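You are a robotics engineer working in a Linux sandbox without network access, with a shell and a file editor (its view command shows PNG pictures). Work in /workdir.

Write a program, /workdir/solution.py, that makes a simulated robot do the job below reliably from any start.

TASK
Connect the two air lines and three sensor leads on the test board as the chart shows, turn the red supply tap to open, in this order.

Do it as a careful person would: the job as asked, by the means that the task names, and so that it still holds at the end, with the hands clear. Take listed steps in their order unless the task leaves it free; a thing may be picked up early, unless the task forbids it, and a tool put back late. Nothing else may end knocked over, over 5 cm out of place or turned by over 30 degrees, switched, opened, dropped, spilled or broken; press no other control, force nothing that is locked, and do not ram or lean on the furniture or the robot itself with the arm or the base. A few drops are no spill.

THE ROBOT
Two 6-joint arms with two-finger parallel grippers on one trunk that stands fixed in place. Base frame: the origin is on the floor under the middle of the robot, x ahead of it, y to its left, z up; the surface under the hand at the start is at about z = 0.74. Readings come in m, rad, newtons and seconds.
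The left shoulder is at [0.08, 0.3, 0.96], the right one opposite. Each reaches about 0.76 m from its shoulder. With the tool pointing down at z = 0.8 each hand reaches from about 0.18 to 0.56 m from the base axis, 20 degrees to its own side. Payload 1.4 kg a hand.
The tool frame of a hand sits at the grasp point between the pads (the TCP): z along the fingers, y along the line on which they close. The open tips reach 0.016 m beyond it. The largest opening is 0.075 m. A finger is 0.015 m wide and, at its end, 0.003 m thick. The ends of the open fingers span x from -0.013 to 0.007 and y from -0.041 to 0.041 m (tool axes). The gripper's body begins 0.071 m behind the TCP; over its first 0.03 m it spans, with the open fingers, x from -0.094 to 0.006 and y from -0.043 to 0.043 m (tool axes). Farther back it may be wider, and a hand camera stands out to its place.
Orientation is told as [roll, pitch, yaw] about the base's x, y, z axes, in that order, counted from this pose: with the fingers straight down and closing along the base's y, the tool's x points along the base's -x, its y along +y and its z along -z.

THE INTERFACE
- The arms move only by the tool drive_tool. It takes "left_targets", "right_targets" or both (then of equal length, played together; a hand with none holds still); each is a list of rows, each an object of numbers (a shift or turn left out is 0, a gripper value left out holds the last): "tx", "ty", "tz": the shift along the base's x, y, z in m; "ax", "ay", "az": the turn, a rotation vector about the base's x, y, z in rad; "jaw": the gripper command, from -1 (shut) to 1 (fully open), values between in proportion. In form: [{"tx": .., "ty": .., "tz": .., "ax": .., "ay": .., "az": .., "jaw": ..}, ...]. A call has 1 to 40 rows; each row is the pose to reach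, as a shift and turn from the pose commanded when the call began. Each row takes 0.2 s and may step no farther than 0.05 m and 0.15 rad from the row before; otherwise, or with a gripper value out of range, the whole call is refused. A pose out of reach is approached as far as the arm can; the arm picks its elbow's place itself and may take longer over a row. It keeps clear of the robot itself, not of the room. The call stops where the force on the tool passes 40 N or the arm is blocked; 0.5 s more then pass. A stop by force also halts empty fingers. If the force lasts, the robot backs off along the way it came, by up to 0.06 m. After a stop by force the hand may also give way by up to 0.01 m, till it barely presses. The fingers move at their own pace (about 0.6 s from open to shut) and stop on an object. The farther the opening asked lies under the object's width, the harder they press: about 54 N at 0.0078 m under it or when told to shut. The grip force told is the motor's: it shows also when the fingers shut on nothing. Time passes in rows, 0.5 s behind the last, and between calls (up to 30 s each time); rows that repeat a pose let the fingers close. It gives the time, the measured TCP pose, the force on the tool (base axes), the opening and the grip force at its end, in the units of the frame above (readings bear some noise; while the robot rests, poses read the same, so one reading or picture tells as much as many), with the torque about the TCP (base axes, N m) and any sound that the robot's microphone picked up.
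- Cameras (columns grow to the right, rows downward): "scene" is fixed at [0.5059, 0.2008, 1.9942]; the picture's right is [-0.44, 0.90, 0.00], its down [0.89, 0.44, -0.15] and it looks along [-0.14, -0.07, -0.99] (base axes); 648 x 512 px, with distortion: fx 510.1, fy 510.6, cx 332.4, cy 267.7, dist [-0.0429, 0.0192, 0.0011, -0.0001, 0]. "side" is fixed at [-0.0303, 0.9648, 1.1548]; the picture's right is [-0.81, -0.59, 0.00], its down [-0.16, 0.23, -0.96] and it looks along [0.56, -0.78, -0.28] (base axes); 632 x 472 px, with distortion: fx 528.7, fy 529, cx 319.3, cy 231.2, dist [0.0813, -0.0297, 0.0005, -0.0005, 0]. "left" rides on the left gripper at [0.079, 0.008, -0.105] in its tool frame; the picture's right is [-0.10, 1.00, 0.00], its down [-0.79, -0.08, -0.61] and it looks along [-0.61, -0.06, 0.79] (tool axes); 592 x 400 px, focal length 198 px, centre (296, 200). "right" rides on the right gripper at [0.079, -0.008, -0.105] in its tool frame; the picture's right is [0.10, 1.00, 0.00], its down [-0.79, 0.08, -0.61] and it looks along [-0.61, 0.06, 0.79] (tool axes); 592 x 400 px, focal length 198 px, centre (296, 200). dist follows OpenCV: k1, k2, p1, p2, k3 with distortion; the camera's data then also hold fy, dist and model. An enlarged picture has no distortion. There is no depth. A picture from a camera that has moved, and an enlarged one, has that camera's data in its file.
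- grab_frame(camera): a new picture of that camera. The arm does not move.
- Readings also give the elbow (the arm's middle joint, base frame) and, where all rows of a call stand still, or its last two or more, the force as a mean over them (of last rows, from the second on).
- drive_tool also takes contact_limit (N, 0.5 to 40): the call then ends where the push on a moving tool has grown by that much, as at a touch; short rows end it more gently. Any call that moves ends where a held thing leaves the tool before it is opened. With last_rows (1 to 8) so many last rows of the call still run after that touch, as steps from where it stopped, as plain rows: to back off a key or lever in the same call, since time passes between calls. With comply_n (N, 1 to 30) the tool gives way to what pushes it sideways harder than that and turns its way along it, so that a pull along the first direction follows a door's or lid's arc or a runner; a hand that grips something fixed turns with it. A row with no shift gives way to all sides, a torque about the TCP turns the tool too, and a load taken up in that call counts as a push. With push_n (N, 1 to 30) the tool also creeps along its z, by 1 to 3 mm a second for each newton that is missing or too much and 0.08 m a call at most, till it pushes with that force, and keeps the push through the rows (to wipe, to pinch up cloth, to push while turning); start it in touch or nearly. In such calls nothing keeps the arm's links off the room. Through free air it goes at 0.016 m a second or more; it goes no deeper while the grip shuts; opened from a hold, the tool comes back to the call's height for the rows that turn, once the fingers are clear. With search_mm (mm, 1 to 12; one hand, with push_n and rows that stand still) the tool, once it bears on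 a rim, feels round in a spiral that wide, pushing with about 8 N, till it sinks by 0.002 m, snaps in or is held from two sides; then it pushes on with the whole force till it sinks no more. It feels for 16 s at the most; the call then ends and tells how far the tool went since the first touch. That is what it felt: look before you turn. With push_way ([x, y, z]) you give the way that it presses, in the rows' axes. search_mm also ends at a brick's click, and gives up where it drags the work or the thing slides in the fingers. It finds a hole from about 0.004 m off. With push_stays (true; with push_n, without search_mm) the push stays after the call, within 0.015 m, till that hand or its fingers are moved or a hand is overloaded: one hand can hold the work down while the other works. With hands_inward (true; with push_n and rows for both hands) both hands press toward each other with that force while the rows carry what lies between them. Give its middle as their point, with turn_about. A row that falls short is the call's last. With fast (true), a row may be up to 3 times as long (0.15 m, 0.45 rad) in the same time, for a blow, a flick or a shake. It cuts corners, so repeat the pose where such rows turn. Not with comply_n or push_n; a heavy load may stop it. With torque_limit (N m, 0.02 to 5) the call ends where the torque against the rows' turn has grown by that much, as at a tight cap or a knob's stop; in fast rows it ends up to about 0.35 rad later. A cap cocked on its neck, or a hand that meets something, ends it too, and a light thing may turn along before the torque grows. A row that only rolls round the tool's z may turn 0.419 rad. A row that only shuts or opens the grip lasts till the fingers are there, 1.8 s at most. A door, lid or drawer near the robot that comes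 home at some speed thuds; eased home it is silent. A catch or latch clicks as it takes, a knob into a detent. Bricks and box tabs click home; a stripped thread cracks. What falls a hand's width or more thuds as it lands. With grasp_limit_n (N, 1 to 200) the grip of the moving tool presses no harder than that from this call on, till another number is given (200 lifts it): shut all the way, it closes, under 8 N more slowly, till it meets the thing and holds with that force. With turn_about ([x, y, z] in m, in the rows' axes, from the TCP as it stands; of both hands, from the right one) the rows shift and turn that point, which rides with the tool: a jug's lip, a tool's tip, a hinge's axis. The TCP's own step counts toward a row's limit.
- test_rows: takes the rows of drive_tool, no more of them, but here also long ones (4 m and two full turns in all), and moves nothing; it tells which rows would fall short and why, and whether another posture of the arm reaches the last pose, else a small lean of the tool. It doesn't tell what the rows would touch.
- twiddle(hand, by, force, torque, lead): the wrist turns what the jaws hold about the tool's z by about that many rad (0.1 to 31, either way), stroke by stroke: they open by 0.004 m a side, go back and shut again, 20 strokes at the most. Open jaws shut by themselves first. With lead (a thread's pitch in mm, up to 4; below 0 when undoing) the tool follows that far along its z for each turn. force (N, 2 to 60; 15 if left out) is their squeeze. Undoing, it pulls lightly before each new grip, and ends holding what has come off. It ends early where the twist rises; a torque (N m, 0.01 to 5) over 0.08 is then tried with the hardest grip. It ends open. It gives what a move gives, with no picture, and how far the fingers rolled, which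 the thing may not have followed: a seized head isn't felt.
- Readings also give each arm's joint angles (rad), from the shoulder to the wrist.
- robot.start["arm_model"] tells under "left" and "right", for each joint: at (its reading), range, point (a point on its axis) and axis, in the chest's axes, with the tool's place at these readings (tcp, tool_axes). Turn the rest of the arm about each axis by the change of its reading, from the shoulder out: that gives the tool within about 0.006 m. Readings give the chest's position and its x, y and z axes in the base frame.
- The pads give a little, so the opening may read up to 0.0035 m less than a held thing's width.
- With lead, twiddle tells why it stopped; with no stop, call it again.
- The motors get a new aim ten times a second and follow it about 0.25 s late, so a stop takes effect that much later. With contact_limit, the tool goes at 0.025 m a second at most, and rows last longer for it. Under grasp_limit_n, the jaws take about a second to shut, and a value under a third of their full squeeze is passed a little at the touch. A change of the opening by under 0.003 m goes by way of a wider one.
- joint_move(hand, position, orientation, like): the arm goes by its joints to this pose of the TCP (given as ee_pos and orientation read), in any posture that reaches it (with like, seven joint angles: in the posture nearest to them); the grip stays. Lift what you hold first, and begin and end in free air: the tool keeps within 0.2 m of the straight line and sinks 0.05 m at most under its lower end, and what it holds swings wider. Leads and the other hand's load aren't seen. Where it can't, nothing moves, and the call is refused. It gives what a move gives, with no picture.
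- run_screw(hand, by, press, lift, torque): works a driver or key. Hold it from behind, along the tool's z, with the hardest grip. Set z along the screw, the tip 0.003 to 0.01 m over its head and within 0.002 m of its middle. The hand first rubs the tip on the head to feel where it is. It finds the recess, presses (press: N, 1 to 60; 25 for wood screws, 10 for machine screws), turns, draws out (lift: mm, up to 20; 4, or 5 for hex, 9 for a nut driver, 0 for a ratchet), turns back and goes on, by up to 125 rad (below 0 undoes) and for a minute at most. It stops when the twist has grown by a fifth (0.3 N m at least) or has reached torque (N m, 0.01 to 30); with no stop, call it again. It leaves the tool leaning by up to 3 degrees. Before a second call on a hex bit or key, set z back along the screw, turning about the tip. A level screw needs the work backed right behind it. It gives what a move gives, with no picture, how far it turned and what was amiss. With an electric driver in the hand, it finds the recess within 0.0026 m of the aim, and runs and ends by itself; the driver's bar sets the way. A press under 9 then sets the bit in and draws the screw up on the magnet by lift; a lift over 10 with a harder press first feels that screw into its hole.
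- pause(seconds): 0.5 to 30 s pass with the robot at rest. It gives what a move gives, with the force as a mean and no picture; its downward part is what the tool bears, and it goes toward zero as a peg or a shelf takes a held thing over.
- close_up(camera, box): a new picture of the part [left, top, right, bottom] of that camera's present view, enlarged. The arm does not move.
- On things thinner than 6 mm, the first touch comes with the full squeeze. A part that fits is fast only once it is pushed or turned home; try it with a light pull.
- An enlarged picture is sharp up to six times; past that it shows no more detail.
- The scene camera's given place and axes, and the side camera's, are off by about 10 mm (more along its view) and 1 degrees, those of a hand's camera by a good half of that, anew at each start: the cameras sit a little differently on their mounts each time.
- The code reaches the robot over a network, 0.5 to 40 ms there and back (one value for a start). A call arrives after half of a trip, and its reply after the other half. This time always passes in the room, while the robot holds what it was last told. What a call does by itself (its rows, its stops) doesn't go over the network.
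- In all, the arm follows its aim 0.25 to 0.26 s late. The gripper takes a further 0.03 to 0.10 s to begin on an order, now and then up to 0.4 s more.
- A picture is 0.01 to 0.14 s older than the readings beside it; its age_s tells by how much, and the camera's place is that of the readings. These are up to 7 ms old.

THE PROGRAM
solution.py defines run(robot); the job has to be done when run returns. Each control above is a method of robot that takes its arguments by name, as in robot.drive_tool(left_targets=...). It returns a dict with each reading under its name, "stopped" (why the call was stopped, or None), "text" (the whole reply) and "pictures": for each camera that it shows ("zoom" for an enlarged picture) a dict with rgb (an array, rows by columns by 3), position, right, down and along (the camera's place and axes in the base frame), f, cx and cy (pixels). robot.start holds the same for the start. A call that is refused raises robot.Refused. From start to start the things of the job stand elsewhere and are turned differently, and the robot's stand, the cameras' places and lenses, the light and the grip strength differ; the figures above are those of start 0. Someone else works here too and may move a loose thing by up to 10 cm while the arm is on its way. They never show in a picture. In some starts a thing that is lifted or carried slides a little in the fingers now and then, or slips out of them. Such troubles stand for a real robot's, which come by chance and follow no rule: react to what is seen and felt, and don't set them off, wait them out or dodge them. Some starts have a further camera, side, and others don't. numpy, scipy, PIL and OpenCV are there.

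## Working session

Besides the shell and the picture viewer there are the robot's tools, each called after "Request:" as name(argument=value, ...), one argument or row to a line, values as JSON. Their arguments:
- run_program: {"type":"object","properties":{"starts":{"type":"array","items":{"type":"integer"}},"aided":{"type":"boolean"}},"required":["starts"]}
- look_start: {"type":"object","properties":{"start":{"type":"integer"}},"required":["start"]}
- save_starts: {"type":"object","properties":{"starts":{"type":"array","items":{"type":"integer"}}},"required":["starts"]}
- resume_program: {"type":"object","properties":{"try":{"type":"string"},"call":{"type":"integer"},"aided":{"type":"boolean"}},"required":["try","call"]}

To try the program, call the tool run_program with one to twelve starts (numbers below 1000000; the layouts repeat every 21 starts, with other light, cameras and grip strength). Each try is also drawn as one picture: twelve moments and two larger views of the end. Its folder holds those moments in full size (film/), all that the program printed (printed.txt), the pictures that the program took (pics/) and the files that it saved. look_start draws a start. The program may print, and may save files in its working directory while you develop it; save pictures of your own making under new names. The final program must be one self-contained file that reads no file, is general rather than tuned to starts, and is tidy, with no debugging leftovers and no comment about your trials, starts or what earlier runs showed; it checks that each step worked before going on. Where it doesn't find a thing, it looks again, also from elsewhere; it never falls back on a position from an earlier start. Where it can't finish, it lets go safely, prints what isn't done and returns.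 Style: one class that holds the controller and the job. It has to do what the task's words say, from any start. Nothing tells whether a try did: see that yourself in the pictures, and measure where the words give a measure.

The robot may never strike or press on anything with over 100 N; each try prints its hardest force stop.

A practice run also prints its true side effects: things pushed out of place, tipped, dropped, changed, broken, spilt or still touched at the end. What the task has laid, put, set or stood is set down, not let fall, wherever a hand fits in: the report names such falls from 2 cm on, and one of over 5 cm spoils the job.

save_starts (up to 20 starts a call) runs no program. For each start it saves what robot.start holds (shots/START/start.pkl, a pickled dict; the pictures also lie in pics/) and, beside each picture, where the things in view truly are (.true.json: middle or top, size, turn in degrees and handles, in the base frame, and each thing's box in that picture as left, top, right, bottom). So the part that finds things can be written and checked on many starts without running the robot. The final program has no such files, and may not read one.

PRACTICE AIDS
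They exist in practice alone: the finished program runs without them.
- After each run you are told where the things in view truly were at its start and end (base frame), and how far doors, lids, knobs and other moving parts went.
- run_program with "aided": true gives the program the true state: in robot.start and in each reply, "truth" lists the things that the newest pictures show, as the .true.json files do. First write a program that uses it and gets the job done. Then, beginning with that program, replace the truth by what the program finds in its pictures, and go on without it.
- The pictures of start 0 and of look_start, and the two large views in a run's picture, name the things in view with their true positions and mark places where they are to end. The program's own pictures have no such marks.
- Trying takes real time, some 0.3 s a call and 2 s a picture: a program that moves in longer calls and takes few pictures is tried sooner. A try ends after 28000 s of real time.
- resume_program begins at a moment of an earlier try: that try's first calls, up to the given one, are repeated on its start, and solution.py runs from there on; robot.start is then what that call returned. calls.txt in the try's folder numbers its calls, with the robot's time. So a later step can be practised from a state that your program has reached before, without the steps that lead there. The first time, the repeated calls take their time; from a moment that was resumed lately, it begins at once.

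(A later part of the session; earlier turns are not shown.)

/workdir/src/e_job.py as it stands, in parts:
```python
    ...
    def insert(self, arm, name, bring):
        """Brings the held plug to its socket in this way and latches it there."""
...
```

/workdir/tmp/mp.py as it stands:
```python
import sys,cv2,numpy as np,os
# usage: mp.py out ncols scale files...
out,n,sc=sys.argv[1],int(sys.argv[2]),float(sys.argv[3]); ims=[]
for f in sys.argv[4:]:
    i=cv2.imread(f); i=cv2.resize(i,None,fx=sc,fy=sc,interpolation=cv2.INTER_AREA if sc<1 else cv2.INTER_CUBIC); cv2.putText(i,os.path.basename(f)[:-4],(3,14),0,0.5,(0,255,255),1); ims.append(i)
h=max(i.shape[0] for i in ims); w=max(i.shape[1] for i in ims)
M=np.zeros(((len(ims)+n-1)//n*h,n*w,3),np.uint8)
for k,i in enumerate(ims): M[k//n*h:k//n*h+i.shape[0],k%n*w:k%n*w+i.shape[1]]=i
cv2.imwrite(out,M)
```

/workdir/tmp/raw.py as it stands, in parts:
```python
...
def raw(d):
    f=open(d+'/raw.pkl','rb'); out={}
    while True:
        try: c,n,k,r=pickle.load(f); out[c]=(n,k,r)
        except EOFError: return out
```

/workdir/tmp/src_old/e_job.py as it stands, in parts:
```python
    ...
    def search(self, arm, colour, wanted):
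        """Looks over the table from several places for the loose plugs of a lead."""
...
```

```bash
cd /workdir; cat tmp/raw.py; cat > tmp/tiperr.py <<'EOF'
import sys,re,numpy as np
sys.path.insert(0,'tmp'); from raw import raw
SOCK={"SHUT":135.9,"OPEN":84.0,"A":26.0,"B":-26.0,"X1":-89.3,"X2":-140.6,"X3":-192.0,"CAP":-256.2,"JAW":-312.5,"END":-368.8}
COL=dict(A='blue',OPEN='blue',B='red',SHUT='red',X1='yellow',JAW='yellow',X2='green',CAP='green',X3='grey',END='grey')
for d in sys.argv[1:]:
    R=raw(d); tap=None
    for c in R:
        for t in R[c][2].get('truth') or []:
            if 'tap' in t['name']: tap=np.array(t['centre'])*1000
        if tap is not None: break
    out=[]; cur=None
    for l in open(d+'/log.txt'):
        w=l.lstrip('~').split()
        if len(w)<4: continue
        if w[2]=='=====':
            cur=dict(name=w[4],c=w[0],e=[],held=None,n=0); out.append(cur)
        elif w[2]=='held' and cur and not cur['held']: cur['held']=w[1][w[1].index('<'):]+' '+' '.join(w[3:7]+w[8:15])
        elif w[2]=='pressed' and w[3]=='12': cur['n']+=1
        elif w[2]=='tip' and cur['name'] in SOCK:
            est=np.array(re.search(r'\[(.*?)\]',l).group(1).split(),float); c=int(w[0][1:]); n=cur['name']
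            P=[t for t in R[c][2].get('truth') or [] if t['name'].startswith(COL[n]) and 'plug' in t['name']]
            if not P: continue
            s=tap+[-45,SOCK[n],-52]; air=COL[n] in('blue','red')
            t=min(P,key=lambda t:np.linalg.norm(np.array(t['centre'])*1000-s)); a=np.radians(t['yaw']+90)
            half=27.5 if air else 25
            tip=np.array(t['centre'])*1000+half*np.array([np.cos(a),np.sin(a),0])-s
            cur['e'].append(np.r_[est-tip,np.degrees(a)])
    for o in out:
        if o['e']:
            e=np.median(o['e'],0); print(d[-11:],o['c'],o['name'],'err %.1f %.1f %.1f yaw %.1f'%tuple(e),'n',len(o['e']),'press',o['n'],o['held'],'  <<<<'*int(abs(e[0])>4))
EOF
python3 tmp/tiperr.py runs/028_start* | cut -c3-140
```

```text
import pickle
def raw(d):
    f=open(d+'/raw.pkl','rb'); out={}
    while True:
        try: c,n,k,r=pickle.load(f); out[c]=(n,k,r)
        except EOFError: return out
8_start10 c36 OPEN err 0.5 0.3 -1.1 yaw 0.0 n 2 press 1 <19> [8.0 -0.2 9.2] 27.8 [7.8 -0.0 9.1] 28 0.347 0.786 13.4 
8_start10 c72 A err 0.3 -0.3 -0.1 yaw 0.0 n 3 press 1 <33> [6.8 -0.2 10.5] 27.1 [6.7 0.0 10.4] 27.5 0.333 0.812 13.4 
8_start10 c102 SHUT err 0.6 0.4 -0.8 yaw 0.0 n 7 press 2 <47> [8.5 -0.2 10.8] 27.2 [8.7 0.0 10.9] 27.6 0.565 0.889 13.3 
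8_start10 c153 B err 6.1 0.6 -3.1 yaw -1.0 n 21 press 5 <67> [6.5 -0.7 10.6] 27.6 [6.1 0.0 10.3] 28.6 0.344 0.857 13.5   <<<<
8_start10 c301 JAW err 1.6 -1.1 -1.2 yaw -1.0 n 15 press 3 <136> [5.2 0.0 9.4] 27.1 [5.8 0.0 9.7] 27.4 0.311 0.812 13.3 
8_start10 c373 X1 err 0.0 0.1 -1.3 yaw 0.0 n 5 press 1 <166> [9.6 0.0 9.3] 27.2 [9.7 0.0 9.4] 27.2 0.572 0.85 13.4 
8_start10 c408 END err 2.2 -1.6 -0.9 yaw -0.5 n 2 press 1 <184> [9.8 0.1 9.8] 26.3 [10.4 -0.0 10.0] 27 0.545 0.55 13.4 
8_start10 c444 X3 err 0.0 -0.0 0.0 yaw -2.0 n 3 press 1 <197> [9.5 -0.0 10.7] 26.8 [8.5 -0.0 9.9] 28.1 0.352 0.636 13.1 
8_start10 c477 CAP err 0.7 -1.2 -0.7 yaw -0.5 n 2 press 1 <212> [10.4 0.1 10.1] 26.6 [10.3 -0.0 10.0] 27.4 0.675 0.818 13.3 
8_start10 c511 X2 err 0.1 -0.3 -2.0 yaw 1.0 n 14 press 1 <226> [10.7 0.1 9.9] 27.4 [11.4 -0.0 10.3] 27.6 0.266 0.364 13.4 
8_start11 c35 SHUT err 1.1 -0.6 -1.4 yaw 1.0 n 11 press 3 <18> [7.8 -0.1 9.1] 27.6 [7.8 0.0 9.2] 27.6 0.371 0.8 13.5 
8_start11 c99 B err 0.8 -0.3 -0.8 yaw 0.0 n 2 press 1 <44> [5.6 -0.3 10.6] 26.9 [5.5 0.0 10.5] 27.5 0.305 0.857 13.6 
8_start11 c129 OPEN err 0.4 -0.1 -1.3 yaw 1.0 n 5 press 1 <56> [9.8 -0.1 9.1] 27.7 [9.5 0.0 8.8] 27.7 0.457 0.833 13.5 
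8_start11 c171 A err 1.7 0.5 -0.9 yaw -1.0 n 3 press 1 <73> [6.1 -0.3 9.8] 27 [6.0 -0.0 9.7] 27.5 0.235 0.929 13.6 
8_start11 c243 JAW err 1.3 -1.2 -0.6 yaw 0.0 n 2 press 1 <108> [4.8 0.1 9.8] 26.7 [5.0 0.0 10.0] 27.1 0.303 0.765 13.5 
8_start11 c278 X1 err 1.3 -0.2 -1.1 yaw 1.0 n 8 press 1 <120> [7.7 0.2 8.9] 26.6 [7.9 0.0 9.0] 27 0.455 0.824 13.5 
8_start11 c320 CAP err 1.6 -1.2 -1.0 yaw -1.0 n 12 press 3 <142> [6.7 0.1 9.6] 26.4 [7.0 -0.0 9.8] 26.9 0.343 0.765 13.5 
8_start11 c384 X2 err 1.7 -0.9 -2.7 yaw 1.0 n 14 press 1 <170> [6.7 -0.1 9.6] 27.6 [7.0 -0.0 9.9] 27 0.131 0.312 13.2 
8_start11 c437 END err 1.2 -1.7 -0.4 yaw 0.0 n 3 press 1 <195> [7.0 -0.0 8.8] 26.5 [7.1 -0.0 8.8] 27.7 0.323 0.875 13.4 
8_start11 c507 X3 err 7.1 -2.9 -4.7 yaw 5.0 n 3 press 1 <225> [10.0 0.3 9.6] 29.7 [10.8 -0.0 10.3] 28.1 0.419 0.65 13.6   <<<<
8_start12 c35 OPEN err 0.2 0.4 -1.1 yaw 0.0 n 2 press 1 <20> [9.2 -0.2 10.5] 27.6 [9.2 0.0 10.5] 28.1 0.548 0.762 13.4 
8_start12 c71 A err 0.4 0.1 -0.4 yaw 0.0 n 2 press 1 <34> [6.7 -0.2 10.4] 26.4 [6.9 -0.0 10.4] 27.1 0.342 0.8 13.1 
8_start12 c98 SHUT err 0.7 -0.1 -1.0 yaw 0.0 n 5 press 1 <47> [8.3 -0.2 7.9] 27.9 [8.7 -0.0 8.0] 28.4 0.358 0.75 13.4 
8_start12 c143 B err 0.9 0.6 -1.6 yaw -1.0 n 3 press 1 <63> [7.5 -0.1 9.6] 27.7 [7.4 0.0 9.6] 27.5 0.367 0.833 13.5 
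8_start12 c212 JAW err 0.1 -1.0 -0.7 yaw 0.0 n 3 press 1 <96> [8.2 -0.1 7.7] 28.5 [9.1 -0.0 8.4] 28.2 0.296 0.8 13.4 
8_start12 c249 X1 err 0.8 -0.5 -1.5 yaw 1.0 n 3 press 1 <109> [7.8 0.0 9.4] 27.1 [8.1 0.0 9.6] 26.7 0.332 0.824 13.6 
8_start12 c277 CAP err -0.8 -0.6 -0.4 yaw 0.0 n 3 press 1 <125> [9.0 -0.0 11.8] 28.3 [9.5 -0.0 12.2] 27.7 0.458 0.8 12.9 
8_start12 c318 X2 err -0.1 -0.5 -0.8 yaw 0.0 n 2 press 1 <139> [5.8 -0.0 9.2] 26.1 [6.6 0.0 9.6] 26.6 0.227 0.75 13.5 
8_start12 c343 END err 0.7 -1.2 -0.2 yaw -0.5 n 10 press 1 <150> [4.8 -0.2 9.9] 39.2 [5.7 -0.0 10.5] 39.2 0.324 0.75 13.3 
8_start12 c397 X3 err 7.6 -2.3 -4.5 yaw 4.0 n 25 press 6 <176> [13.2 0.7 11.8] 27.5 [13.4 -0.0 11.8] 28.7 0.716 0.542 13.8   <<<<
8_start13 c34 SHUT err 0.6 -0.2 -1.0 yaw 0.0 n 26 press 3 <18> [8.2 -0.2 10.3] 27.4 [8.1 0.0 10.2] 27.8 0.568 0.833 13.2 
8_start13 c131 B err -0.1 -0.2 -0.5 yaw 0.0 n 3 press 1 <64> [6.4 -0.3 10.4] 26.9 [6.1 -0.0 10.2] 27.9 0.341 0.824 13.3 
8_start13 c163 OPEN err -0.1 0.2 -0.4 yaw -1.0 n 8 press 3 <78> [7.9 -0.3 7.0] 36.4 [8.2 0.0 7.2] 36.4 0.264 0.857 13.4 
8_start13 c225 A err 0.9 0.7 -0.9 yaw -1.0 n 2 press 1 <103> [6.3 -0.3 10.2] 26.6 [6.2 0.0 10.1] 27.1 0.341 0.765 13.4 
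8_start13 c316 JAW err 0.5 -1.2 -0.6 yaw -1.5 n 26 press 3 <141> [7.0 -0.1 9.4] 27.2 [6.8 -0.0 9.3] 26.8 0.271 0.75 13.4 
8_start13 c410 X1 err -0.1 0.2 -1.3 yaw -1.0 n 2 press 1 <184> [9.6 0.1 9.7] 27.9 [9.9 0.0 9.9] 27.3 0.614 0.81 13.4 
8_start13 c437 END err -0.4 -1.4 -0.4 yaw 0.0 n 5 press 1 <197> [7.5 -0.1 9.4] 29.5 [7.6 -0.0 9.6] 28.7 0.466 0.688 13.3 
8_start13 c471 X3 err -0.4 -0.9 -0.7 yaw 0.0 n 2 press 1 <210> [7.4 -0.0 9.9] 27.2 [7.4 0.0 9.9] 27 0.417 0.706 13.4 
8_start13 c497 CAP err 0.5 -1.1 -1.1 yaw 0.0 n 3 press 1 <221> [7.8 0.0 9.9] 38.8 [7.9 -0.0 9.9] 39 0.152 0.75 13.4 
8_start13 c533 X2 err 1.1 0.3 -1.3 yaw -2.0 n 13 press 3 <234> [9.0 -0.0 9.3] 27.3 [9.0 0.0 9.4] 27.3 0.578 0.737 13.4 
28_start4 c30 OPEN err 0.8 0.5 -0.5 yaw 0.0 n 12 press 2 <17> [7.3 -0.2 9.4] 26.4 [7.1 0.0 9.2] 27.4 0.568 0.824 13.5 
28_start4 c92 A err 1.3 0.3 -0.2 yaw 0.0 n 3 press 1 <44> [5.3 -0.3 11.3] 25.7 [5.2 0.0 11.2] 27.1 0.409 0.824 13.4 
28_start4 c122 SHUT err 0.7 -0.1 -0.8 yaw 0.0 n 5 press 1 <58> [9.9 -0.1 10.7] 27.3 [9.9 -0.0 10.6] 27.8 0.757 0.864 13.4 
28_start4 c165 B err 1.2 0.4 -1.3 yaw -1.0 n 2 press 1 <74> [6.2 -0.1 10.2] 27.4 [6.2 0.0 10.1] 27.6 0.391 0.765 13.4 
28_start4 c231 CAP err 1.4 -1.4 -1.3 yaw 0.0 n 4 press 1 <106> [7.7 0.1 10.5] 26.6 [7.6 -0.0 10.4] 26.8 0.568 0.765 13.4 
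28_start4 c278 CAP err -0.8 -0.9 -0.5 yaw -0.5 n 22 press 2 <123> [8.0 0.1 7.9] 32.5 [8.2 0.0 8.5] 28 0.306 0.625 13.6 
28_start4 c360 X2 err 1.1 -3.9 -1.8 yaw 8.0 n 9 press 1 <158> [7.6 -0.0 9.2] 27.5 [7.6 0.0 9.3] 27 0.453 0.812 13.5 
28_start4 c405 JAW err 1.5 -0.9 -0.7 yaw -1.0 n 25 press 3 <181> [7.3 -0.0 9.3] 27.2 [7.3 -0.0 9.3] 27 0.462 0.812 13.6 
28_start4 c493 X1 err 0.8 0.4 -1.3 yaw 0.0 n 3 press 1 <221> [6.0 0.1 9.6] 26.7 [6.1 0.0 9.7] 26.7 0.315 0.812 13.4 
28_start4 c525 END err 2.3 -1.4 -0.8 yaw -1.0 n 6 press 2 <236> [5.9 -0.1 9.1] 24.3 [6.5 0.0 9.2] 26.9 0.338 0.765 13.6 
28_start4 c625 END err -1.1 -1.6 0.1 yaw -1.0 n 56 press 7 <272> [8.5 -0.2 7.6] 31.2 [8.8 0.0 8.2] 28.4 0.312 0.824 13.4 
28_start6 c35 SHUT err 1.6 -0.5 -1.5 yaw 0.0 n 29 press 5 <18> [6.4 -0.4 9.5] 26.6 [6.4 0.0 9.5] 27.5 0.314 0.867 13.8 
28_start6 c145 B err 0.8 -0.1 -1.0 yaw 0.0 n 2 press 1 <68> [6.6 -0.5 9.6] 27.6 [6.8 -0.0 9.8] 27.7 0.317 0.917 13.2 
28_start6 c175 OPEN err 0.4 0.0 -1.9 yaw 1.0 n 4 press 1 <81> [8.5 -0.3 9.9] 24.5 [8.3 0.0 9.8] 24 0.518 0.8 13.4 
28_start6 c232 OPEN err -0.7 -0.2 -1.5 yaw 0.0 n 4 press 1 <103> [8.6 -0.2 8.8] 29.5 [7.5 -0.0 8.2] 28.2 0.435 0.875 13.6 
28_start6 c290 OPEN err -0.6 0.0 -1.2 yaw 1.0 n 12 press 2 <124> [7.7 -0.2 9.2] 29.6 [6.7 -0.0 8.7] 27.6 0.383 0.875 13.7 
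28_start6 c369 OPEN err -0.5 -0.5 -0.4 yaw -1.0 n 12 press 2 <159> [7.6 -0.2 9.4] 29.8 [7.1 -0.0 9.2] 27.8 0.341 0.923 13.3 
28_start6 c447 OPEN err -0.6 -0.2 -0.5 yaw 1.0 n 56 press 7 <193> [7.6 -0.1 8.9] 29.7 [6.3 0.0 8.1] 27.8 0.341 0.917 13.1 
28_start6 c645 OPEN err -0.8 0.0 -1.6 yaw -0.5 n 2 press 1 <286> [7.1 -0.2 8.5] 29.2 [6.1 -0.0 7.9] 27.8 0.379 0.846 13.7 
28_start6 c700 OPEN err -0.8 -0.3 -0.4 yaw 1.0 n 44 press 5 <307> [8.4 -0.1 9.3] 29.5 [7.1 0.0 8.5] 27.8 0.471 0.833 13.7 
28_start6 c849 A err 1.0 -0.1 -1.2 yaw 0.0 n 7 press 1 <376> [5.5 -0.3 10.0] 26.1 [5.7 0.0 10.0] 27.3 0.313 0.765 13.7 
28_start6 c927 JAW err 0.1 -1.6 -1.1 yaw 0.0 n 4 press 1 <413> [7.1 -0.1 10.0] 27.8 [7.4 0.0 10.3] 26.7 0.446 0.824 13.4 
28_start6 c964 X1 err 0.0 -0.3 -1.0 yaw 1.0 n 4 press 1 <427> [9.9 0.1 9.2] 27.1 [9.9 0.0 9.3] 27 0.562 0.8 13.7 
28_start6 c994 CAP err 0.2 -1.0 -1.0 yaw 0.0 n 8 press 1 <442> [9.8 0.0 9.3] 27.9 [9.8 -0.0 9.4] 27.6 0.532 0.75 13.3 
28_start6 c1041 X2 err 0.4 -0.7 -0.7 yaw 1.0 n 3 press 1 <462> [8.2 0.2 9.2] 26.4 [8.1 0.0 9.2] 26.6 0.518 0.706 13.6 
28_start6 c1068 END err 0.5 -1.7 -0.6 yaw 1.0 n 2 press 1 <474> [10.9 -0.2 9.4] 27.7 [11.1 -0.0 9.6] 27.8 0.264 0.682 13.2 
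28_start6 c1115 X3 err -1.5 -0.4 -0.4 yaw -1.0 n 36 press 5 <494> [9.1 -0.1 9.3] 26.1 [9.4 -0.0 9.4] 26.5 0.372 0.55 13.6 
28_start8 c58 OPEN err 0.7 -0.2 -1.1 yaw 1.0 n 14 press 3 <31> [11.6 -0.3 10.2] 27.8 [11.4 0.0 10.1] 28.1 0.526 0.85 13.2 
28_start8 c128 A err 0.7 0.3 -0.8 yaw -1.0 n 4 press 1 <62> [7.4 -0.4 9.3] 26.6 [7.3 0.0 9.2] 27.4 0.292 0.786 13.3 
28_start8 c157 SHUT err 1.2 -0.3 -0.8 yaw 0.0 n 28 press 3 <76> [6.6 -0.2 8.4] 35.6 [6.6 0.0 8.4] 35.9 0.187 0.857 13.5 
28_start8 c260 B err 0.8 0.0 -1.4 yaw -1.0 n 2 press 1 <122> [5.7 -0.4 10.1] 27 [5.5 0.0 9.9] 27.3 0.273 0.923 13.3 
28_start8 c323 JAW err 1.2 -1.5 -0.6 yaw -1.0 n 10 press 1 <152> [8.1 -0.0 9.8] 26.6 [8.1 -0.0 9.8] 27.1 0.455 0.824 13.5 
28_start8 c411 X1 err 1.3 -0.5 -1.6 yaw 1.0 n 3 press 1 <189> [8.2 0.1 9.5] 27.5 [8.2 0.0 9.6] 27.3 0.455 0.706 13.4 
28_start8 c439 CAP err 1.4 -1.2 -1.5 yaw 0.0 n 8 press 1 <203> [7.6 0.0 8.7] 26.8 [7.8 -0.0 8.8] 27.1 0.341 0.812 13.4 
28_start8 c486 X2 err 0.1 -1.5 -1.8 yaw 3.0 n 42 press 3 <224> [10.4 0.3 9.1] 26 [11.1 -0.0 9.3] 27.9 0.375 0.444 13.5 
28_start8 c627 END err 2.4 -1.4 -1.2 yaw 0.0 n 16 press 3 <294> [10.5 -0.0 9.1] 27.2 [10.9 -0.0 9.4] 27.5 0.104 0.7 13.4 
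28_start8 c696 X3 err 0.5 -0.8 -1.2 yaw 0.0 n 4 press 1 <323> [7.2 -0.2 8.3] 27.6 [7.7 0.0 8.7] 27.4 0.336 0.875 13.5 
28_start9 c35 A err 1.4 0.2 -0.6 yaw -1.0 n 4 press 1 <21> [7.0 -0.3 9.7] 26.6 [6.7 0.0 9.3] 28 0.324 0.857 13.5 
28_start9 c71 OPEN err 1.4 -0.5 -1.0 yaw 0.0 n 24 press 7 <33> [5.8 -0.3 10.1] 27.1 [6.0 -0.0 10.2] 27.2 0.334 0.923 13.5 
28_start9 c200 A err -0.4 0.5 -0.2 yaw 0.0 n 8 press 1 <88> [9.1 -0.2 9.1] 29.4 [8.1 -0.0 8.5] 28.5 0.375 0.929 13.5 
28_start9 c246 OPEN err 0.0 0.1 -0.8 yaw 0.5 n 4 press 1 <106> [6.8 -0.2 9.1] 39.2 [6.7 0.0 9.0] 40.1 0.278 0.857 13.5 
28_start9 c279 B err -0.7 -0.3 -0.2 yaw -1.0 n 4 press 1 <120> [7.6 -0.2 8.7] 27.3 [7.6 0.0 8.7] 27.5 0.303 0.917 13.3 
28_start9 c312 SHUT err 4.1 -0.3 -1.8 yaw 1.0 n 3 press 1 <132> [7.6 -0.5 8.2] 27.3 [7.6 -0.0 8.3] 27.5 0.262 0.786 13.6   <<<<
28_start9 c387 JAW err 1.4 -1.2 -1.0 yaw -2.0 n 13 press 1 <165> [6.4 0.2 9.6] 27.2 [6.4 -0.0 9.6] 27.2 0.345 0.824 13.6 
28_start9 c446 X1 err -0.1 0.5 -0.9 yaw -1.0 n 5 press 1 <194> [9.4 0.1 10.9] 31 [9.3 -0.0 10.8] 32.3 0.561 0.909 13.6 
28_start9 c484 CAP err 0.4 -0.9 -0.9 yaw -2.0 n 4 press 1 <212> [6.4 0.1 10.9] 28 [6.7 -0.0 11.1] 27.9 0.47 0.824 13.6 
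28_start9 c525 X2 err 1.1 -0.2 -1.3 yaw -0.5 n 8 press 1 <227> [6.1 0.2 9.7] 27.7 [5.8 0.0 9.5] 27.5 0.349 0.765 13.5 
28_start9 c565 END err 3.0 -1.8 -1.2 yaw 0.0 n 3 press 1 <245> [7.3 0.2 10.5] 24.2 [7.2 0.0 10.1] 27.2 0.563 0.765 13.7 
28_start9 c596 X3 err 1.6 -0.5 -1.6 yaw -1.0 n 37 press 3 <256> [10.3 0.2 8.6] 26.5 [10.1 -0.0 8.2] 29.1 0.61 0.619 13.6 
```

```bash
cd /workdir; ls runs/028_start10/d06[3-8]*.jpg runs/028_start11/d22[2-6]*.jpg runs/028_start12/d17[3-7]*.jpg; python3 tmp/mp.py tmp/m.png 3 0.8 runs/028_start10/d06[578]*.jpg runs/028_start11/d22[356]*.jpg runs/028_start12/d17[467]*.jpg
```

```text
runs/028_start10/d063_sight.jpg
runs/028_start10/d064_sight.jpg
runs/028_start10/d065_grip.jpg
runs/028_start10/d066_board.jpg
runs/028_start10/d067_held.jpg
runs/028_start10/d068_board.jpg
runs/028_start11/d222_grip.jpg
runs/028_start11/d223_grip.jpg
runs/028_start11/d224_board.jpg
runs/028_start11/d225_held.jpg
runs/028_start11/d226_board.jpg
runs/028_start12/d173_grip.jpg
runs/028_start12/d174_grip.jpg
runs/028_start12/d175_board.jpg
runs/028_start12/d176_held.jpg
runs/028_start12/d177_board.jpg
```

View /workdir/tmp/m.png

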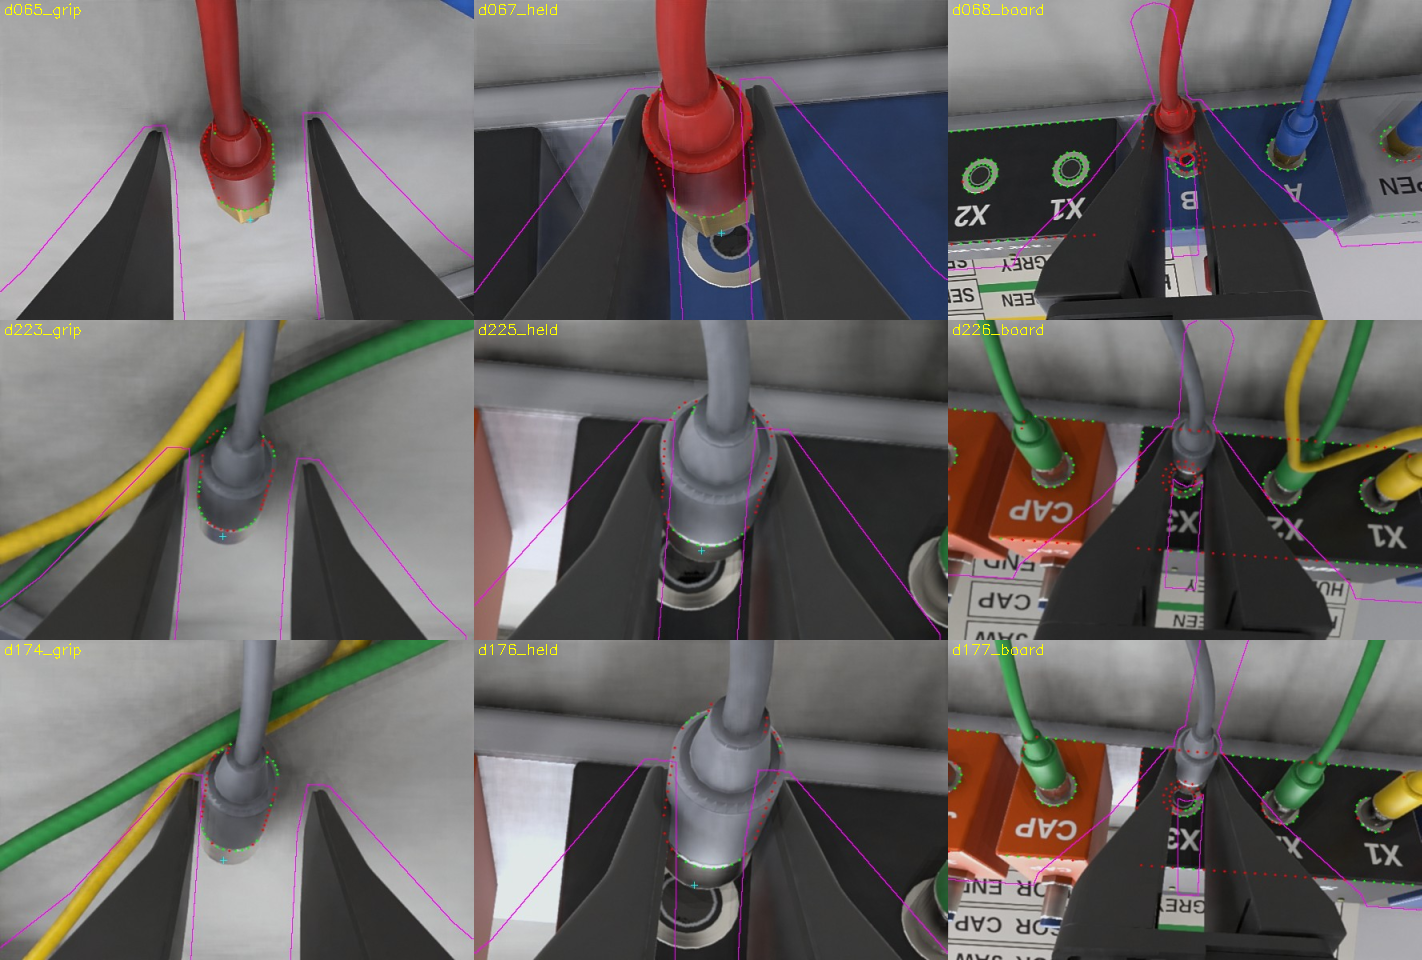

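```bash
cd /workdir; sed -n 1,330p src/b_vis.py
```

```text
# ---------------------------------------------------------------------------------- pictures

def make_view(picture, white=None):
    """A picture with its camera, balanced so that the table is neutral."""
    rgb = picture["rgb"].astype(np.float32)
    if white is None:
        pixels = rgb[::4, ::4].reshape(-1, 3)
        top, low = pixels.max(1), pixels.min(1)
        pale = pixels[(top > 90) & (top < 250) & (low > 0.72 * top)]
        white = np.median(pale / pale.mean(1, keepdims=True), 0) if len(pale) > 200 else np.ones(3)
    axes = Rotation.from_matrix(np.array([picture["right"], picture["down"], picture["along"]])).as_matrix()
    rgb = np.minimum(rgb / np.float32(white), np.float32(255 / max(white)))
    return SimpleNamespace(rgb=rgb, white=white, axes=axes, eye=np.array(picture["position"]),
                           f=picture["f"], centre=np.array([picture["cx"], picture["cy"]]) - 0.5,
                           hidden=np.zeros(rgb.shape[:2], np.uint8), masks={})


def project(view, points):
    local = (points - view.eye) @ view.axes.T
    return view.f * local[..., :2] / np.maximum(local[..., 2:], 5 * MM) + view.centre


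def depth_of(view, points):
    return (points - view.eye) @ view.axes[2]


def ray(view, pixels):
    """Direction through a pixel, scaled to a depth of one."""
    flat = (np.asarray(pixels, float) - view.centre) / view.f
    return np.concatenate([flat, np.ones_like(flat[..., :1])], -1) @ view.axes


def on_level(view, pixels, z):
    rays = ray(view, pixels)
    return view.eye + rays * (z - view.eye[2]) / np.minimum(rays[..., 2:], -1e-3)


def sample(image, pixels):
    grid = pixels.reshape(len(pixels), -1, 2).astype(np.float32)
    values = cv2.remap(image, grid, None, cv2.INTER_LINEAR, borderMode=cv2.BORDER_REPLICATE)
    return values.reshape(pixels.shape[:-1] + image.shape[2:])


def in_sight(view, pixels, margin=3):
    height, width = view.hidden.shape
    inside = np.all((pixels > margin) & (pixels < np.array([width, height]) - 1 - margin), axis=-1)
    return inside & (sample(view.hidden, pixels) == 0)


def fill_hull(view, mask, points):
    hull = cv2.convexHull(np.clip(project(view, points), -5000, 5000).astype(np.int32))
    cv2.fillConvexPoly(mask, hull, 255)


def finger_hulls(width):
    """Corner sets of both fingers in the tool frame at this opening."""
    return [(np.vstack([part, part * [1, 0, 1]]) + width / 2 * Y) * [1, side, 1] for side in (1, -1) for part in FINGER]


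def hide_hand(view, position, axes, width):
    """Marks the pixels that the hand itself covers."""
    body = np.array([[x, y, z] for x in (-94, 10) for y in (-62, 62) for z in (-56, -110)]) * MM
    for hull in finger_hulls(width) + [body]:
        fill_hull(view, view.hidden, position + hull @ axes.T)
    size = 2 * int(view.f / 150) + 1
    view.hidden = cv2.dilate(view.hidden, np.ones((size, size), np.uint8))


def hide_plug(view, plug):
    """Marks the pixels that a plug covers."""
    shape, rear, axis = plug_shape(plug.colour), plug.rear, plug.axis
    side = unit(np.cross(Z, axis))
    ring = np.array([np.cos(a) * side + np.sin(a) * np.cross(axis, side) for a in np.arange(12) * 30 * DEG])
    for first, last, radius in ((0, shape.collar, 9 * MM), (shape.collar, shape.tip, 5 * MM), (-50 * MM, 0, 6 * MM)):
        fill_hull(view, view.hidden, np.vstack([rear + s * axis + radius * ring for s in (first, last)]))


def colour_mask(view, colour):
    """How surely each pixel has this colour, from 0 to 1."""
    if colour not in view.masks:
        smooth = cv2.GaussianBlur(view.rgb, (0, 0), 1.0 if colour == "grey" else 0.6)
        red, green, blue = np.moveaxis(np.log(smooth + 8), -1, 0)
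        cool, leafy = blue - red, green - (red + blue) / 2
        bright = smooth.max(-1)
        if colour == "grey":
            neutral = np.where((np.abs(cool) < 0.14) & (np.abs(leafy) < 0.08) & (bright > 70), cool, 0)
            step = max(int(view.f / 50), 1)
            ground = ndimage.percentile_filter(neutral[::step, ::step], 35, 15)
            cool = cool - cv2.resize(ground, cool.shape[::-1])
            mask = np.clip((cool - 0.025) / 0.03, 0, 1) * (cool < 0.3) * (np.abs(leafy) < 0.09) * (bright > 50)
        else:
            hue, spread, least = HUES[colour]
            aside = np.abs(wrap(np.arctan2(leafy, cool) - hue))
            mask = (np.clip((np.hypot(cool, leafy) / least - 0.8) / 0.4, 0, 1)
                    * np.clip((spread - aside) / (3 * DEG) + 0.5, 0, 1) * (bright > 35))
        view.masks[colour] = mask.astype(np.float32) * (view.hidden == 0)
    return view.masks[colour]


def silhouette(view, colour):
    """The picture with nothing in it but the shapes of this colour."""
    return colour_mask(view, colour)[..., None] * np.float32(60 * unit(np.array(OPPONENT[colour], float)))


def image_edges(view, edges):
    """Pixels of model edges (points, tangents, points on their strong side, colour mixes) and their normals."""
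    points, tangents, inner, _ = edges
    pixels = project(view, points)
    along = unit(project(view, points + tangents * 0.1 * MM) - pixels)
    normals = np.stack([-along[:, 1], along[:, 0]], 1)
    normals *= np.sign(np.sum(normals * (project(view, inner) - pixels), 1, keepdims=True) + 1e-9)
    return pixels, normals


def find_edges(image, pixels, normals, mixes, reach):
    """Distance along each normal to the steepest rise of that edge's colour mix, and how steep it is."""
    steps = np.arange(-reach - 3, reach + 3.01, 0.5)
    across = np.stack([-normals[:, 1], normals[:, 0]], 1)
    grid = (pixels[:, None, None] + normals[:, None, None] * steps[:, None, None]
            + across[:, None, None] * np.array([-1.2, 0, 1.2])[:, None])
    profile = np.einsum("nstc,nc->ns", sample(image, grid), mixes) / 3
    slope = ndimage.gaussian_filter1d(profile, 1.8, axis=1, order=1)[:, 5:-5] * 2
    steps = steps[5:-5]
    best = np.argmax((slope * np.exp(-0.5 * (steps / (1.2 * reach)) ** 2))[:, 1:-1], 1) + 1
    before, peak, after = (slope[np.arange(len(best)), best + k] for k in (-1, 0, 1))
    fine = np.clip(0.25 * (before - after) / np.minimum(before - 2 * peak + after, -1e-6), -0.5, 0.5)
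    return steps[best] + fine, peak * (peak >= np.maximum(before, after))


def fit_edges(view, image, model, spread, reaches, start=None):
    """Parameters, with a prior of zero and this spread, at which the model's edges lie on the picture's."""
    params = np.zeros(len(spread)) if start is None else np.array(start, float)
    for reach in reaches:
        edges = model(params)
        pixels, normals = image_edges(view, edges)
        seen = in_sight(view, pixels)
        offsets, steep = find_edges(image, pixels, normals, edges[3], reach)
        weights = seen * np.clip((steep - 1.5) / 6, 0, 1)
        slopes = np.stack([np.sum((project(view, model(params + 1e-5 * step)[0]) - pixels) * normals, 1) / 1e-5
                           for step in np.eye(len(spread))], 1)
        scale = max(0.25 * reach, 0.5)
        change = np.zeros(len(spread))
        for _ in range(6):
            robust = weights / (1 + ((offsets - slopes @ change) / scale) ** 2) ** 2 / (2 * scale) ** 2
            normal = slopes.T @ (slopes * robust[:, None]) + np.diag(spread ** -2.0)
            change = np.linalg.solve(normal, slopes.T @ (robust * offsets) - params / spread ** 2)
        params = params + change
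    left = offsets - slopes @ change
    good = (weights > 0.25) & (np.abs(left) < 1.2)
    return SimpleNamespace(params=params, count=int(good.sum()), share=good.sum() / max(seen.sum(), 1),
                           left=left, good=good,  #dbg
                           )


# ------------------------------------------------------------------------------------- board

def board_edges(eye, filled):
    """Points on the rings, holes, screws and block outlines that show from this place in the board's frame."""
    rows = []
    angles = np.arange(0.1, 2 * np.pi, np.pi / 8)
    for right, left, colour, sockets in BLOCKS:
        face = np.array(FACE_RGB[colour], float)
        circles = [(RING_RADII[0], -1, unit(RING_RGB - face)), (RING_RADII[1], 1, unit(RING_RGB - face))]
        if colour in HOLE_RADIUS:
            circles.append((HOLE_RADIUS[colour], 1, unit(face - HOLE_RGB)))
        for name, y in sockets.items():
            for radius, outward, mix in circles[:1] if name in filled else circles:
                for spoke in np.outer(np.cos(angles), Y) + np.outer(np.sin(angles), Z):
                    if name not in filled or spoke @ unit((eye - y * Y) * (0, 1, 1)) > -0.4:
                        rows.append((y * Y + radius * spoke, np.cross(X, spoke), outward * spoke, mix))
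        for y in np.arange(right + 5 * MM, left - 4 * MM, 5 * MM):
            rows.append((np.array([BLOCK_SETBACK, y, BLOCK_TOP]), Y, Z, unit(np.ones(3))))
            if colour != "steel":
                rows.append((np.array([BLOCK_SETBACK, y, BLOCK_FOOT]), Y, Z, unit(face - PLATE_RGB)))
        for y, inward in ((right, 1), (left, -1)) if colour != "steel" else ():
            for z in np.arange(BLOCK_FOOT + 4 * MM, 10 * MM, 4 * MM):
                if 0 < inward * (eye[1] - y) * (z - BLOCK_FOOT) < 11 * MM * (eye[2] - z):
                    rows.append((np.array([BLOCK_SETBACK, y, z]), Z, inward * Y, unit(face - PLATE_RGB)))
    for screw in SCREWS:
        if np.sign(screw[1]) * (screw[1] - eye[1]) * screw[0] < 10 * MM * (screw[0] - eye[0]):
            rows += [(screw + 5 * MM * spoke, np.cross(Z, spoke), spoke, unit(np.ones(3))) for spoke in map(heading, angles)]
    points, tangents, rising, mixes = (np.array(column) for column in zip(*rows))
    return points, tangents, points + rising * 0.5 * MM, mixes


def placed(edges, origin, axes):
    return origin + edges[0] @ axes.T, edges[1] @ axes.T, origin + edges[2] @ axes.T, edges[3]


def best_shift(view, edges, reach, step):
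    """The shift in the picture, within reach pixels, that lays the most model edges on matching slopes."""
    pixels, normals = image_edges(view, edges)
    key = ("slopes", step)
    if key not in view.masks:
        small = cv2.GaussianBlur(view.rgb, (0, 0), 0.6 * step)[::step, ::step]
        slopes = np.dstack([np.gradient(small, axis=1), np.gradient(small, axis=0)])
        view.masks[key] = slopes * (view.hidden[::step, ::step, None] == 0)
    size = int(reach / step) + 1
    padded = np.pad(view.masks[key], ((size, size), (size, size), (0, 0)))
    height, width = view.masks[key].shape[:2]
    votes = np.zeros((2 * size + 1,) * 2, np.float32)
    for (column, row), normal, mix in zip(np.round(pixels / step).astype(int), normals, edges[3]):
        if 0 <= column < width and 0 <= row < height:
            patch = padded[row:row + 2 * size + 1, column:column + 2 * size + 1]
            votes += np.tanh(patch @ np.outer(normal, mix).ravel().astype(np.float32) / 12)
    row, column = np.unravel_index(np.argmax(votes), votes.shape)
    return votes[row, column], (np.array([column, row]) - size) * step


def solid_patches(view, colour, level):
    """Middles of the broad patches of a colour, taken to lie at this height, the largest first."""
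    solid = cv2.morphologyEx((colour_mask(view, colour) > 0.5).astype(np.uint8), cv2.MORPH_CLOSE, np.ones((3, 3), np.uint8))
    solid = cv2.morphologyEx(solid, cv2.MORPH_OPEN, np.ones((11, 11), np.uint8))
    _, _, stats, middles = cv2.connectedComponentsWithStats(solid)
    points = [on_level(view, middles[k], level) for k in 1 + np.argsort(-stats[1:, cv2.CC_STAT_AREA])]
    return [point for point in points if length(point - view.eye) < 0.7]


def guess_board(view):
    """Rough poses of the board from its blue valve, turned toward the orange sensors or square on."""
    level = TABLE_Z + SOCKET_HEIGHT
    guesses = []
    for valve in solid_patches(view, "blue", level + 20 * MM)[:2]:
        sensors = [point for point in solid_patches(view, "orange", level + 20 * MM) if 0.2 < length(point - valve) < 0.45]
        yaws = [bearing(valve - sensors[0]) - np.pi / 2] if sensors else []
        for yaw in sorted(yaws + [0.0], key=lambda a: abs(a) < 8 * DEG and a != 0):
            guesses.append((np.r_[valve[:2], level] - 14 * MM * heading(yaw), turn(yaw * Z)))
    return guesses


def fit_board(view, origin, axes, near, doubt, filled):
    """Pose of the board, from a guess that is good to about doubt at the board's point near."""
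    edges = board_edges((view.eye - origin) @ axes, filled)
    pivot = origin + axes @ near
    depth = depth_of(view, pivot)
    per_mm = view.f / depth * MM

    def pose(params):
        turned = turn(params[3:]) @ axes
        return pivot + params[:3] - turned @ near, turned

    def model(params):
        return placed(edges, *pose(params))

    start = np.zeros(6)
    if doubt > 2 * MM:
        trials = [np.r_[(pivot - view.eye) * farther, 0, 0, 0] for farther in (-doubt / depth / 2, 0, doubt / depth / 2)]
        if doubt > 25 * MM:
            trials = [np.r_[t[:3], roll * view.axes[2] + yaw * view.axes[1]] for t in trials
                      for roll in (-3 * DEG, 0, 3 * DEG) for yaw in (-3 * DEG, 0, 3 * DEG)]
        found = [best_shift(view, model(t), doubt / MM * per_mm, max(1, round(per_mm))) for t in trials]
        best = int(np.argmax([votes for votes, _ in found]))
        start = trials[best]
        start[:3] += found[best][1] * depth_of(view, pivot + start[:3]) / view.f @ view.axes[:2]
    spread = np.array([20 * MM] * 3 + [(5 if doubt > 25 * MM else 2) * DEG] * 3)
    reaches = [max(2.0, mm * per_mm) for mm in (3, 2.5, 2, 1.5, 1, 0.7, 0.7)]
    fit = fit_edges(view, view.rgb, model, spread, reaches, start)
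    fit.origin, fit.axes = pose(fit.params)
    fit.edges = model(fit.params)  #dbg
    return fit


# ------------------------------------------------------------------------------------- plugs

def plug_edges(view, colour, rear, axis, behind):
    """Outline of a plug's coloured boot and barrel; behind tells from which end it is seen."""
    shape = plug_shape(colour)
    offset = view.eye - rear
    up = unit(offset - axis * (offset @ axis))
    side = np.cross(axis, up)
    rows = []
    for sign in (1, -1):
        flanks = [(s, PLUG_RADIUS) for s in np.linspace(2 * MM, shape.barrel - 2 * MM, 9)]
        flanks += [(-BOOT_LENGTH * (1 - k), np.interp(k, (0, 1), shape.boot)) for k in (0.1, 0.25, 0.4)]
        for s, radius in flanks:
            graze = sign * np.arccos(min(radius / (offset @ up), 1))
            rows.append((s, radius, graze, 0, 0, -1))
        rows += [(shape.barrel - 0.3 * MM, PLUG_RADIUS - 0.2 * MM, sign * a * DEG, 1, -1, 0) for a in (6, 18, 30, 42, 54, 66)]
        corners = (103, 112, 121, 130) if behind else (77, 68, 59, 50)
        rows += [(0.3 * MM, PLUG_RADIUS - 0.25 * MM, sign * a * DEG, 1, 1, -1) for a in corners]
    s, radius, angle, rim, forward, outward = (np.array(column)[:, None] for column in zip(*rows))
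    spokes = np.cos(angle) * up + np.sin(angle) * side
    points = rear + s * axis + radius * spokes
    tangents = np.where(rim > 0, np.cross(axis, spokes), axis)
    inner = points + (forward * axis + outward * spokes) * 0.5 * MM
    mix = unit(np.array(OPPONENT[colour], float)) * (5 if colour == "grey" else 1)
    return points, tangents, inner, np.tile(mix, (len(rows), 1))


def seen_from_behind(view, rear, axis):
    return (rear - view.eye) @ axis > 0


def other_leads(view, colour):
    """How surely each pixel shows a lead of another colour."""
    if (colour, "others") not in view.masks:
        view.masks[colour, "others"] = np.max([colour_mask(view, other) for other in CHART if other != colour], 0)
    return view.masks[colour, "others"]


def plug_likeness(view, colour, rears, axes):
    """Rough scores, from 0 to 1, for many poses of a plug at once; a lead may lie across it."""
    sights = unit(rears + 11 * MM * axes - view.eye)
    sides = unit(np.cross(axes, sights))
    onward = np.cross(sights, sides)
    slant = np.sum(axes * sights, 1, keepdims=True)
    barrel = axes * plug_shape(colour).barrel
    frames = np.stack([sides * MM, onward * MM, barrel, onward * np.abs(slant) * PLUG_RADIUS, onward * slant * PLUG_RADIUS], 1)
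    mask = colour_mask(view, colour)
    maybe = np.maximum(mask, 0.7 * other_leads(view, colour))

    def share(image, marks):
        """Mean at mirrored marks: sideways, onward, along the barrel, and by the bulge of its two ends."""
        marks = np.vstack([marks, np.multiply(marks, (-1, 1, 1, 1, 1))])
        return sample(image, project(view, rears[:, None] + marks @ frames)).mean(1)

    inside = [(5.5, 0, 0.1, 0, 0), (5.5, 0, 0.5, 0, 0), (5.5, -1, 1, 0, 0.4), (2.5, -2.5, 1, 0, 0.9)]
    body = share(maybe, inside) ** 2 * np.minimum(share(mask, inside) / 0.6, 1)
    tail = share(maybe, [(1, -3, 0, -1, 0), (0, -9, 0, -1, 0)])
    flanks = share(mask, [(9.7, 0, along, 0, 0) for along in (0.05, 0.5, 0.95)])
    shoulders = share(mask, [(6.8, -3, 0, -0.6, 0), (7.5, -7, 0, -1, 0)])
    nose = share(mask, [(1.5, 2.5, 1, 0, 1), (4, 3, 1, 0.4, 0.4)])
    return body * (0.3 + 0.7 * tail) * (1 - 0.9 * flanks) * (1 - 0.7 * shoulders) * (1 - 0.8 * nose)


def plug_score(view, colour, rear, axis):
    """How well the outline in the picture bears out a plug here, from 0 to 1."""
    shape = plug_shape(colour)
    edges = plug_edges(view, colour, rear, axis, seen_from_behind(view, rear, axis))
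```

```bash
cd /workdir; sed -n 330,440p src/b_vis.py; cat tmp/v.py
```

```text
    edges = plug_edges(view, colour, rear, axis, seen_from_behind(view, rear, axis))
    pixels, normals = image_edges(view, edges)
    step = normals * max(1.3, 1.4 * MM * view.f / depth_of(view, rear))
    mask = colour_mask(view, colour)
    inside = sample(mask, pixels + step)
    seen = in_sight(view, pixels - step, 1) * (1 - sample(other_leads(view, colour), pixels + step) * (1 - inside))
    agree = inside * (1 - sample(mask, pixels - step))
    up = unit(np.cross(np.cross(axis, view.eye - rear), axis))
    spine = np.array([rear + s * axis + r * up for s, r in
                      ((-8 * MM, 0), (-16 * MM, 0), (shape.barrel + 5 * MM, PLUG_RADIUS), (shape.barrel + 9 * MM, PLUG_RADIUS))])
    tail, collar = sample(mask, project(view, spine)).reshape(2, 2).mean(1)
    if shape is AIR_PLUG:
        collar = 1 - sample(colour_mask(view, "brass"), project(view, spine[2:])).mean()
    return agree @ seen / max(seen.sum(), 0.6 * len(seen)) * (0.6 + 0.2 * tail + 0.2 * (1 - collar))


def fit_plug(view, colour, rear, axis, spread, start=None, reach=3.0, image=None):
    """Refines a plug's pose; spread is along the line of sight, sideways and upward of it, then of yaw and pitch."""
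    sight = unit(rear + 11 * MM * axis - view.eye)
    shifts = np.array([sight, unit(np.cross(view.axes[1], sight)), unit(np.cross(sight, np.cross(sight, view.axes[1])))])
    side = unit(np.cross(Z, axis))
    tilts = np.array([side, np.cross(axis, side)])
    behind = seen_from_behind(view, rear, axis)

    def pose(params):
        turned = unit(axis + params[3:] @ tilts)
        return rear + 11 * MM * (axis - turned) + params[:3] @ shifts, turned

    per_mm = view.f / depth_of(view, rear) * MM
    reaches = [max(2.0, mm * per_mm) for mm in np.geomspace(reach, 0.6, 7)]
    fit = fit_edges(view, view.rgb if image is None else image, lambda params: plug_edges(view, colour, *pose(params), behind),
                    np.array(spread), reaches, start)
    fit.rear, fit.axis = pose(fit.params)
    fit.score = plug_score(view, colour, fit.rear, fit.axis) * min(0.45 + fit.share, 1)
    fit.colour = colour
    return fit


def plug_spots(view, colour, level):
    """Rough poses of plugs that lie at about this height, the likeliest first."""
    height = view.eye[2] - level
    per_mm = view.f * MM * -view.axes[2, 2] / height
    stride = max(int(2 * per_mm), 1)
    dense = cv2.blur(colour_mask(view, colour), (2 * int(5 * per_mm) + 1,) * 2)
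    pixels = np.argwhere(dense[::stride, ::stride] > 0.3)[:, ::-1] * stride
    offsets = on_level(view, pixels, level) - view.eye
    offsets = offsets[np.linalg.norm(offsets, axis=1) < 0.55]
    if len(offsets) == 0:
        return []
    offsets = np.vstack([offsets[::len(offsets) // 900 + 1] * scale for scale in (0.86, 1.0, 1.12)])
    axes = np.tile([heading(angle) for angle in np.arange(24) * 15 * DEG], (len(offsets), 1))
    offsets = np.repeat(offsets, 24, 0)
    rears, sights = view.eye + offsets - 11 * MM * axes, unit(offsets)
    scores = np.concatenate([plug_likeness(view, colour, rears[k:k + 20000], axes[k:k + 20000]) for k in range(0, len(axes), 20000)])
    scores *= 1 - 0.3 * np.abs(offsets[:, 2] / height + 1)
    spots = []
    while scores.max() > 0.3 and len(spots) < 14:
        best = np.argmax(scores)
        spots.append((rears[best], axes[best]))
        scores[(np.linalg.norm(np.cross(sights, offsets[best]), axis=1) < 7 * MM) & (axes @ axes[best] > 0.6)] = 0
    return spots


def fit_held(view, colour, rear, axis):
    """Pose of the plug between the fingers, which may have slid or tilted."""
    spread = (0.4 * MM, 1 * MM, 4 * MM, 1.5 * DEG, 8 * DEG)
    fits = [fit_plug(view, colour, rear, axis, spread, (0, 0, slide, 0, 0)) for slide in (0, -3 * MM, 3 * MM)]
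    return max(fits, key=lambda fit: fit.count)


def off_sight(view, point, other):
    """How far another point lies from the line of sight to this one."""
    return length(np.cross(unit(point - view.eye), other - view.eye))


def refine_plug(view, colour, rear, axis, floor, doubt):
    """Fits a plug that is about here, first to its silhouette; its axis cannot lie lower than floor."""
    spread = np.array([doubt, 15 * MM, 15 * MM, 15 * DEG, 6 * DEG])
    for _ in range(2):
        rough = fit_plug(view, colour, rear, axis, spread, None, 3.0, silhouette(view, colour))
        plug = max(rough, fit_plug(view, colour, rear, axis, spread, rough.params, 1.5), key=lambda fit: fit.score + 0.1 * (fit is not rough))
        if middle_of(plug)[2] > floor - 5 * MM:
            break
        axis = heading(bearing(plug.axis))
        rear = on_level(view, project(view, middle_of(plug)), floor) - 11 * MM * axis
        spread[0] = 1.5 * MM
    return plug


def find_plugs(view, colour, floor, known=None):
    """All plugs of this colour that lie on the table or at the height of a known one, the clearest first."""
    guesses = plug_spots(view, colour, known.rear[2]) + [(known.rear, known.axis)] if known else plug_spots(view, colour, floor)
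    kept = []
    for plug in sorted((refine_plug(view, colour, *guess, floor, 10 * MM) for guess in guesses), key=lambda fit: -fit.score):
        if plug.score > 0.5 and all(off_sight(view, middle_of(plug), middle_of(other)) > 11 * MM for other in kept):
            kept.append(plug)
    return kept


def clutter(view, thing, radius, opening):
    """The share of the table that leads cover where the fingers come down, left and right of a round thing."""
    side = unit(np.cross(Z, thing.axis))
    spots = np.array([[middle_of(thing) + along * thing.axis + sign * aside * side + (2.5 * MM - radius) * Z
                       for along in np.arange(-10, 11, 2.5) * MM for aside in np.linspace(radius + 3 * MM, opening / 2 + 4 * MM, 5)]
                      for sign in (1, -1)])
    return sample(np.maximum(colour_mask(view, thing.colour), other_leads(view, thing.colour)), project(view, spots)).mean(1)


# ------------------------------------------------------------------------------------- leads

def trace_lead(view, colour, start, angle, levels):
import pickle,sys,glob
for f in ['a_head','b_vis']: exec(compile(open(f'/workdir/src/{f}.py').read(),f,'exec'))
sys.path.insert(0,'/workdir/tmp')
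from mont import mont
np.set_printoptions(precision=2,suppress=True,linewidth=200)
def rpose(r,h): return np.array(r[h+'_ee_pos']), Rotation.from_euler('xyz',r[h+'_orientation']).as_matrix()@TOOL_DOWN
def eview(e):
    h=e['k']['camera']; v=make_view(list(e['r']['pictures'].values())[0]); hide_hand(v,*rpose(e['last'],h),e['last'][h+'_width']); return v
def draw(v,edges,good=None,im=None,sc=1):
    if im is None:
        im=np.clip(v.rgb,0,255).astype('u1'); im[(v.hidden>0)&(cv2.erode(v.hidden,np.ones((3,3),'u1'))==0)]=(255,0,255); im=cv2.resize(im,None,fx=sc,fy=sc,interpolation=cv2.INTER_CUBIC)
    if edges is not None:
      for k,p in enumerate(project(v,edges[0])):
        if np.abs(p).max()<3000: cv2.circle(im,tuple(np.round(((p+.5)*sc-.5)*8).astype(int)),7,(0,255,0) if good is None or good[k] else (255,0,0),-1,cv2.LINE_AA,3)
    return im
def dload(path):
    d=pickle.load(open(path,'rb')); v=SimpleNamespace(**d['view']); v.rgb=v.rgb.astype(np.float32); v.masks={}; d['v']=v; return d
```

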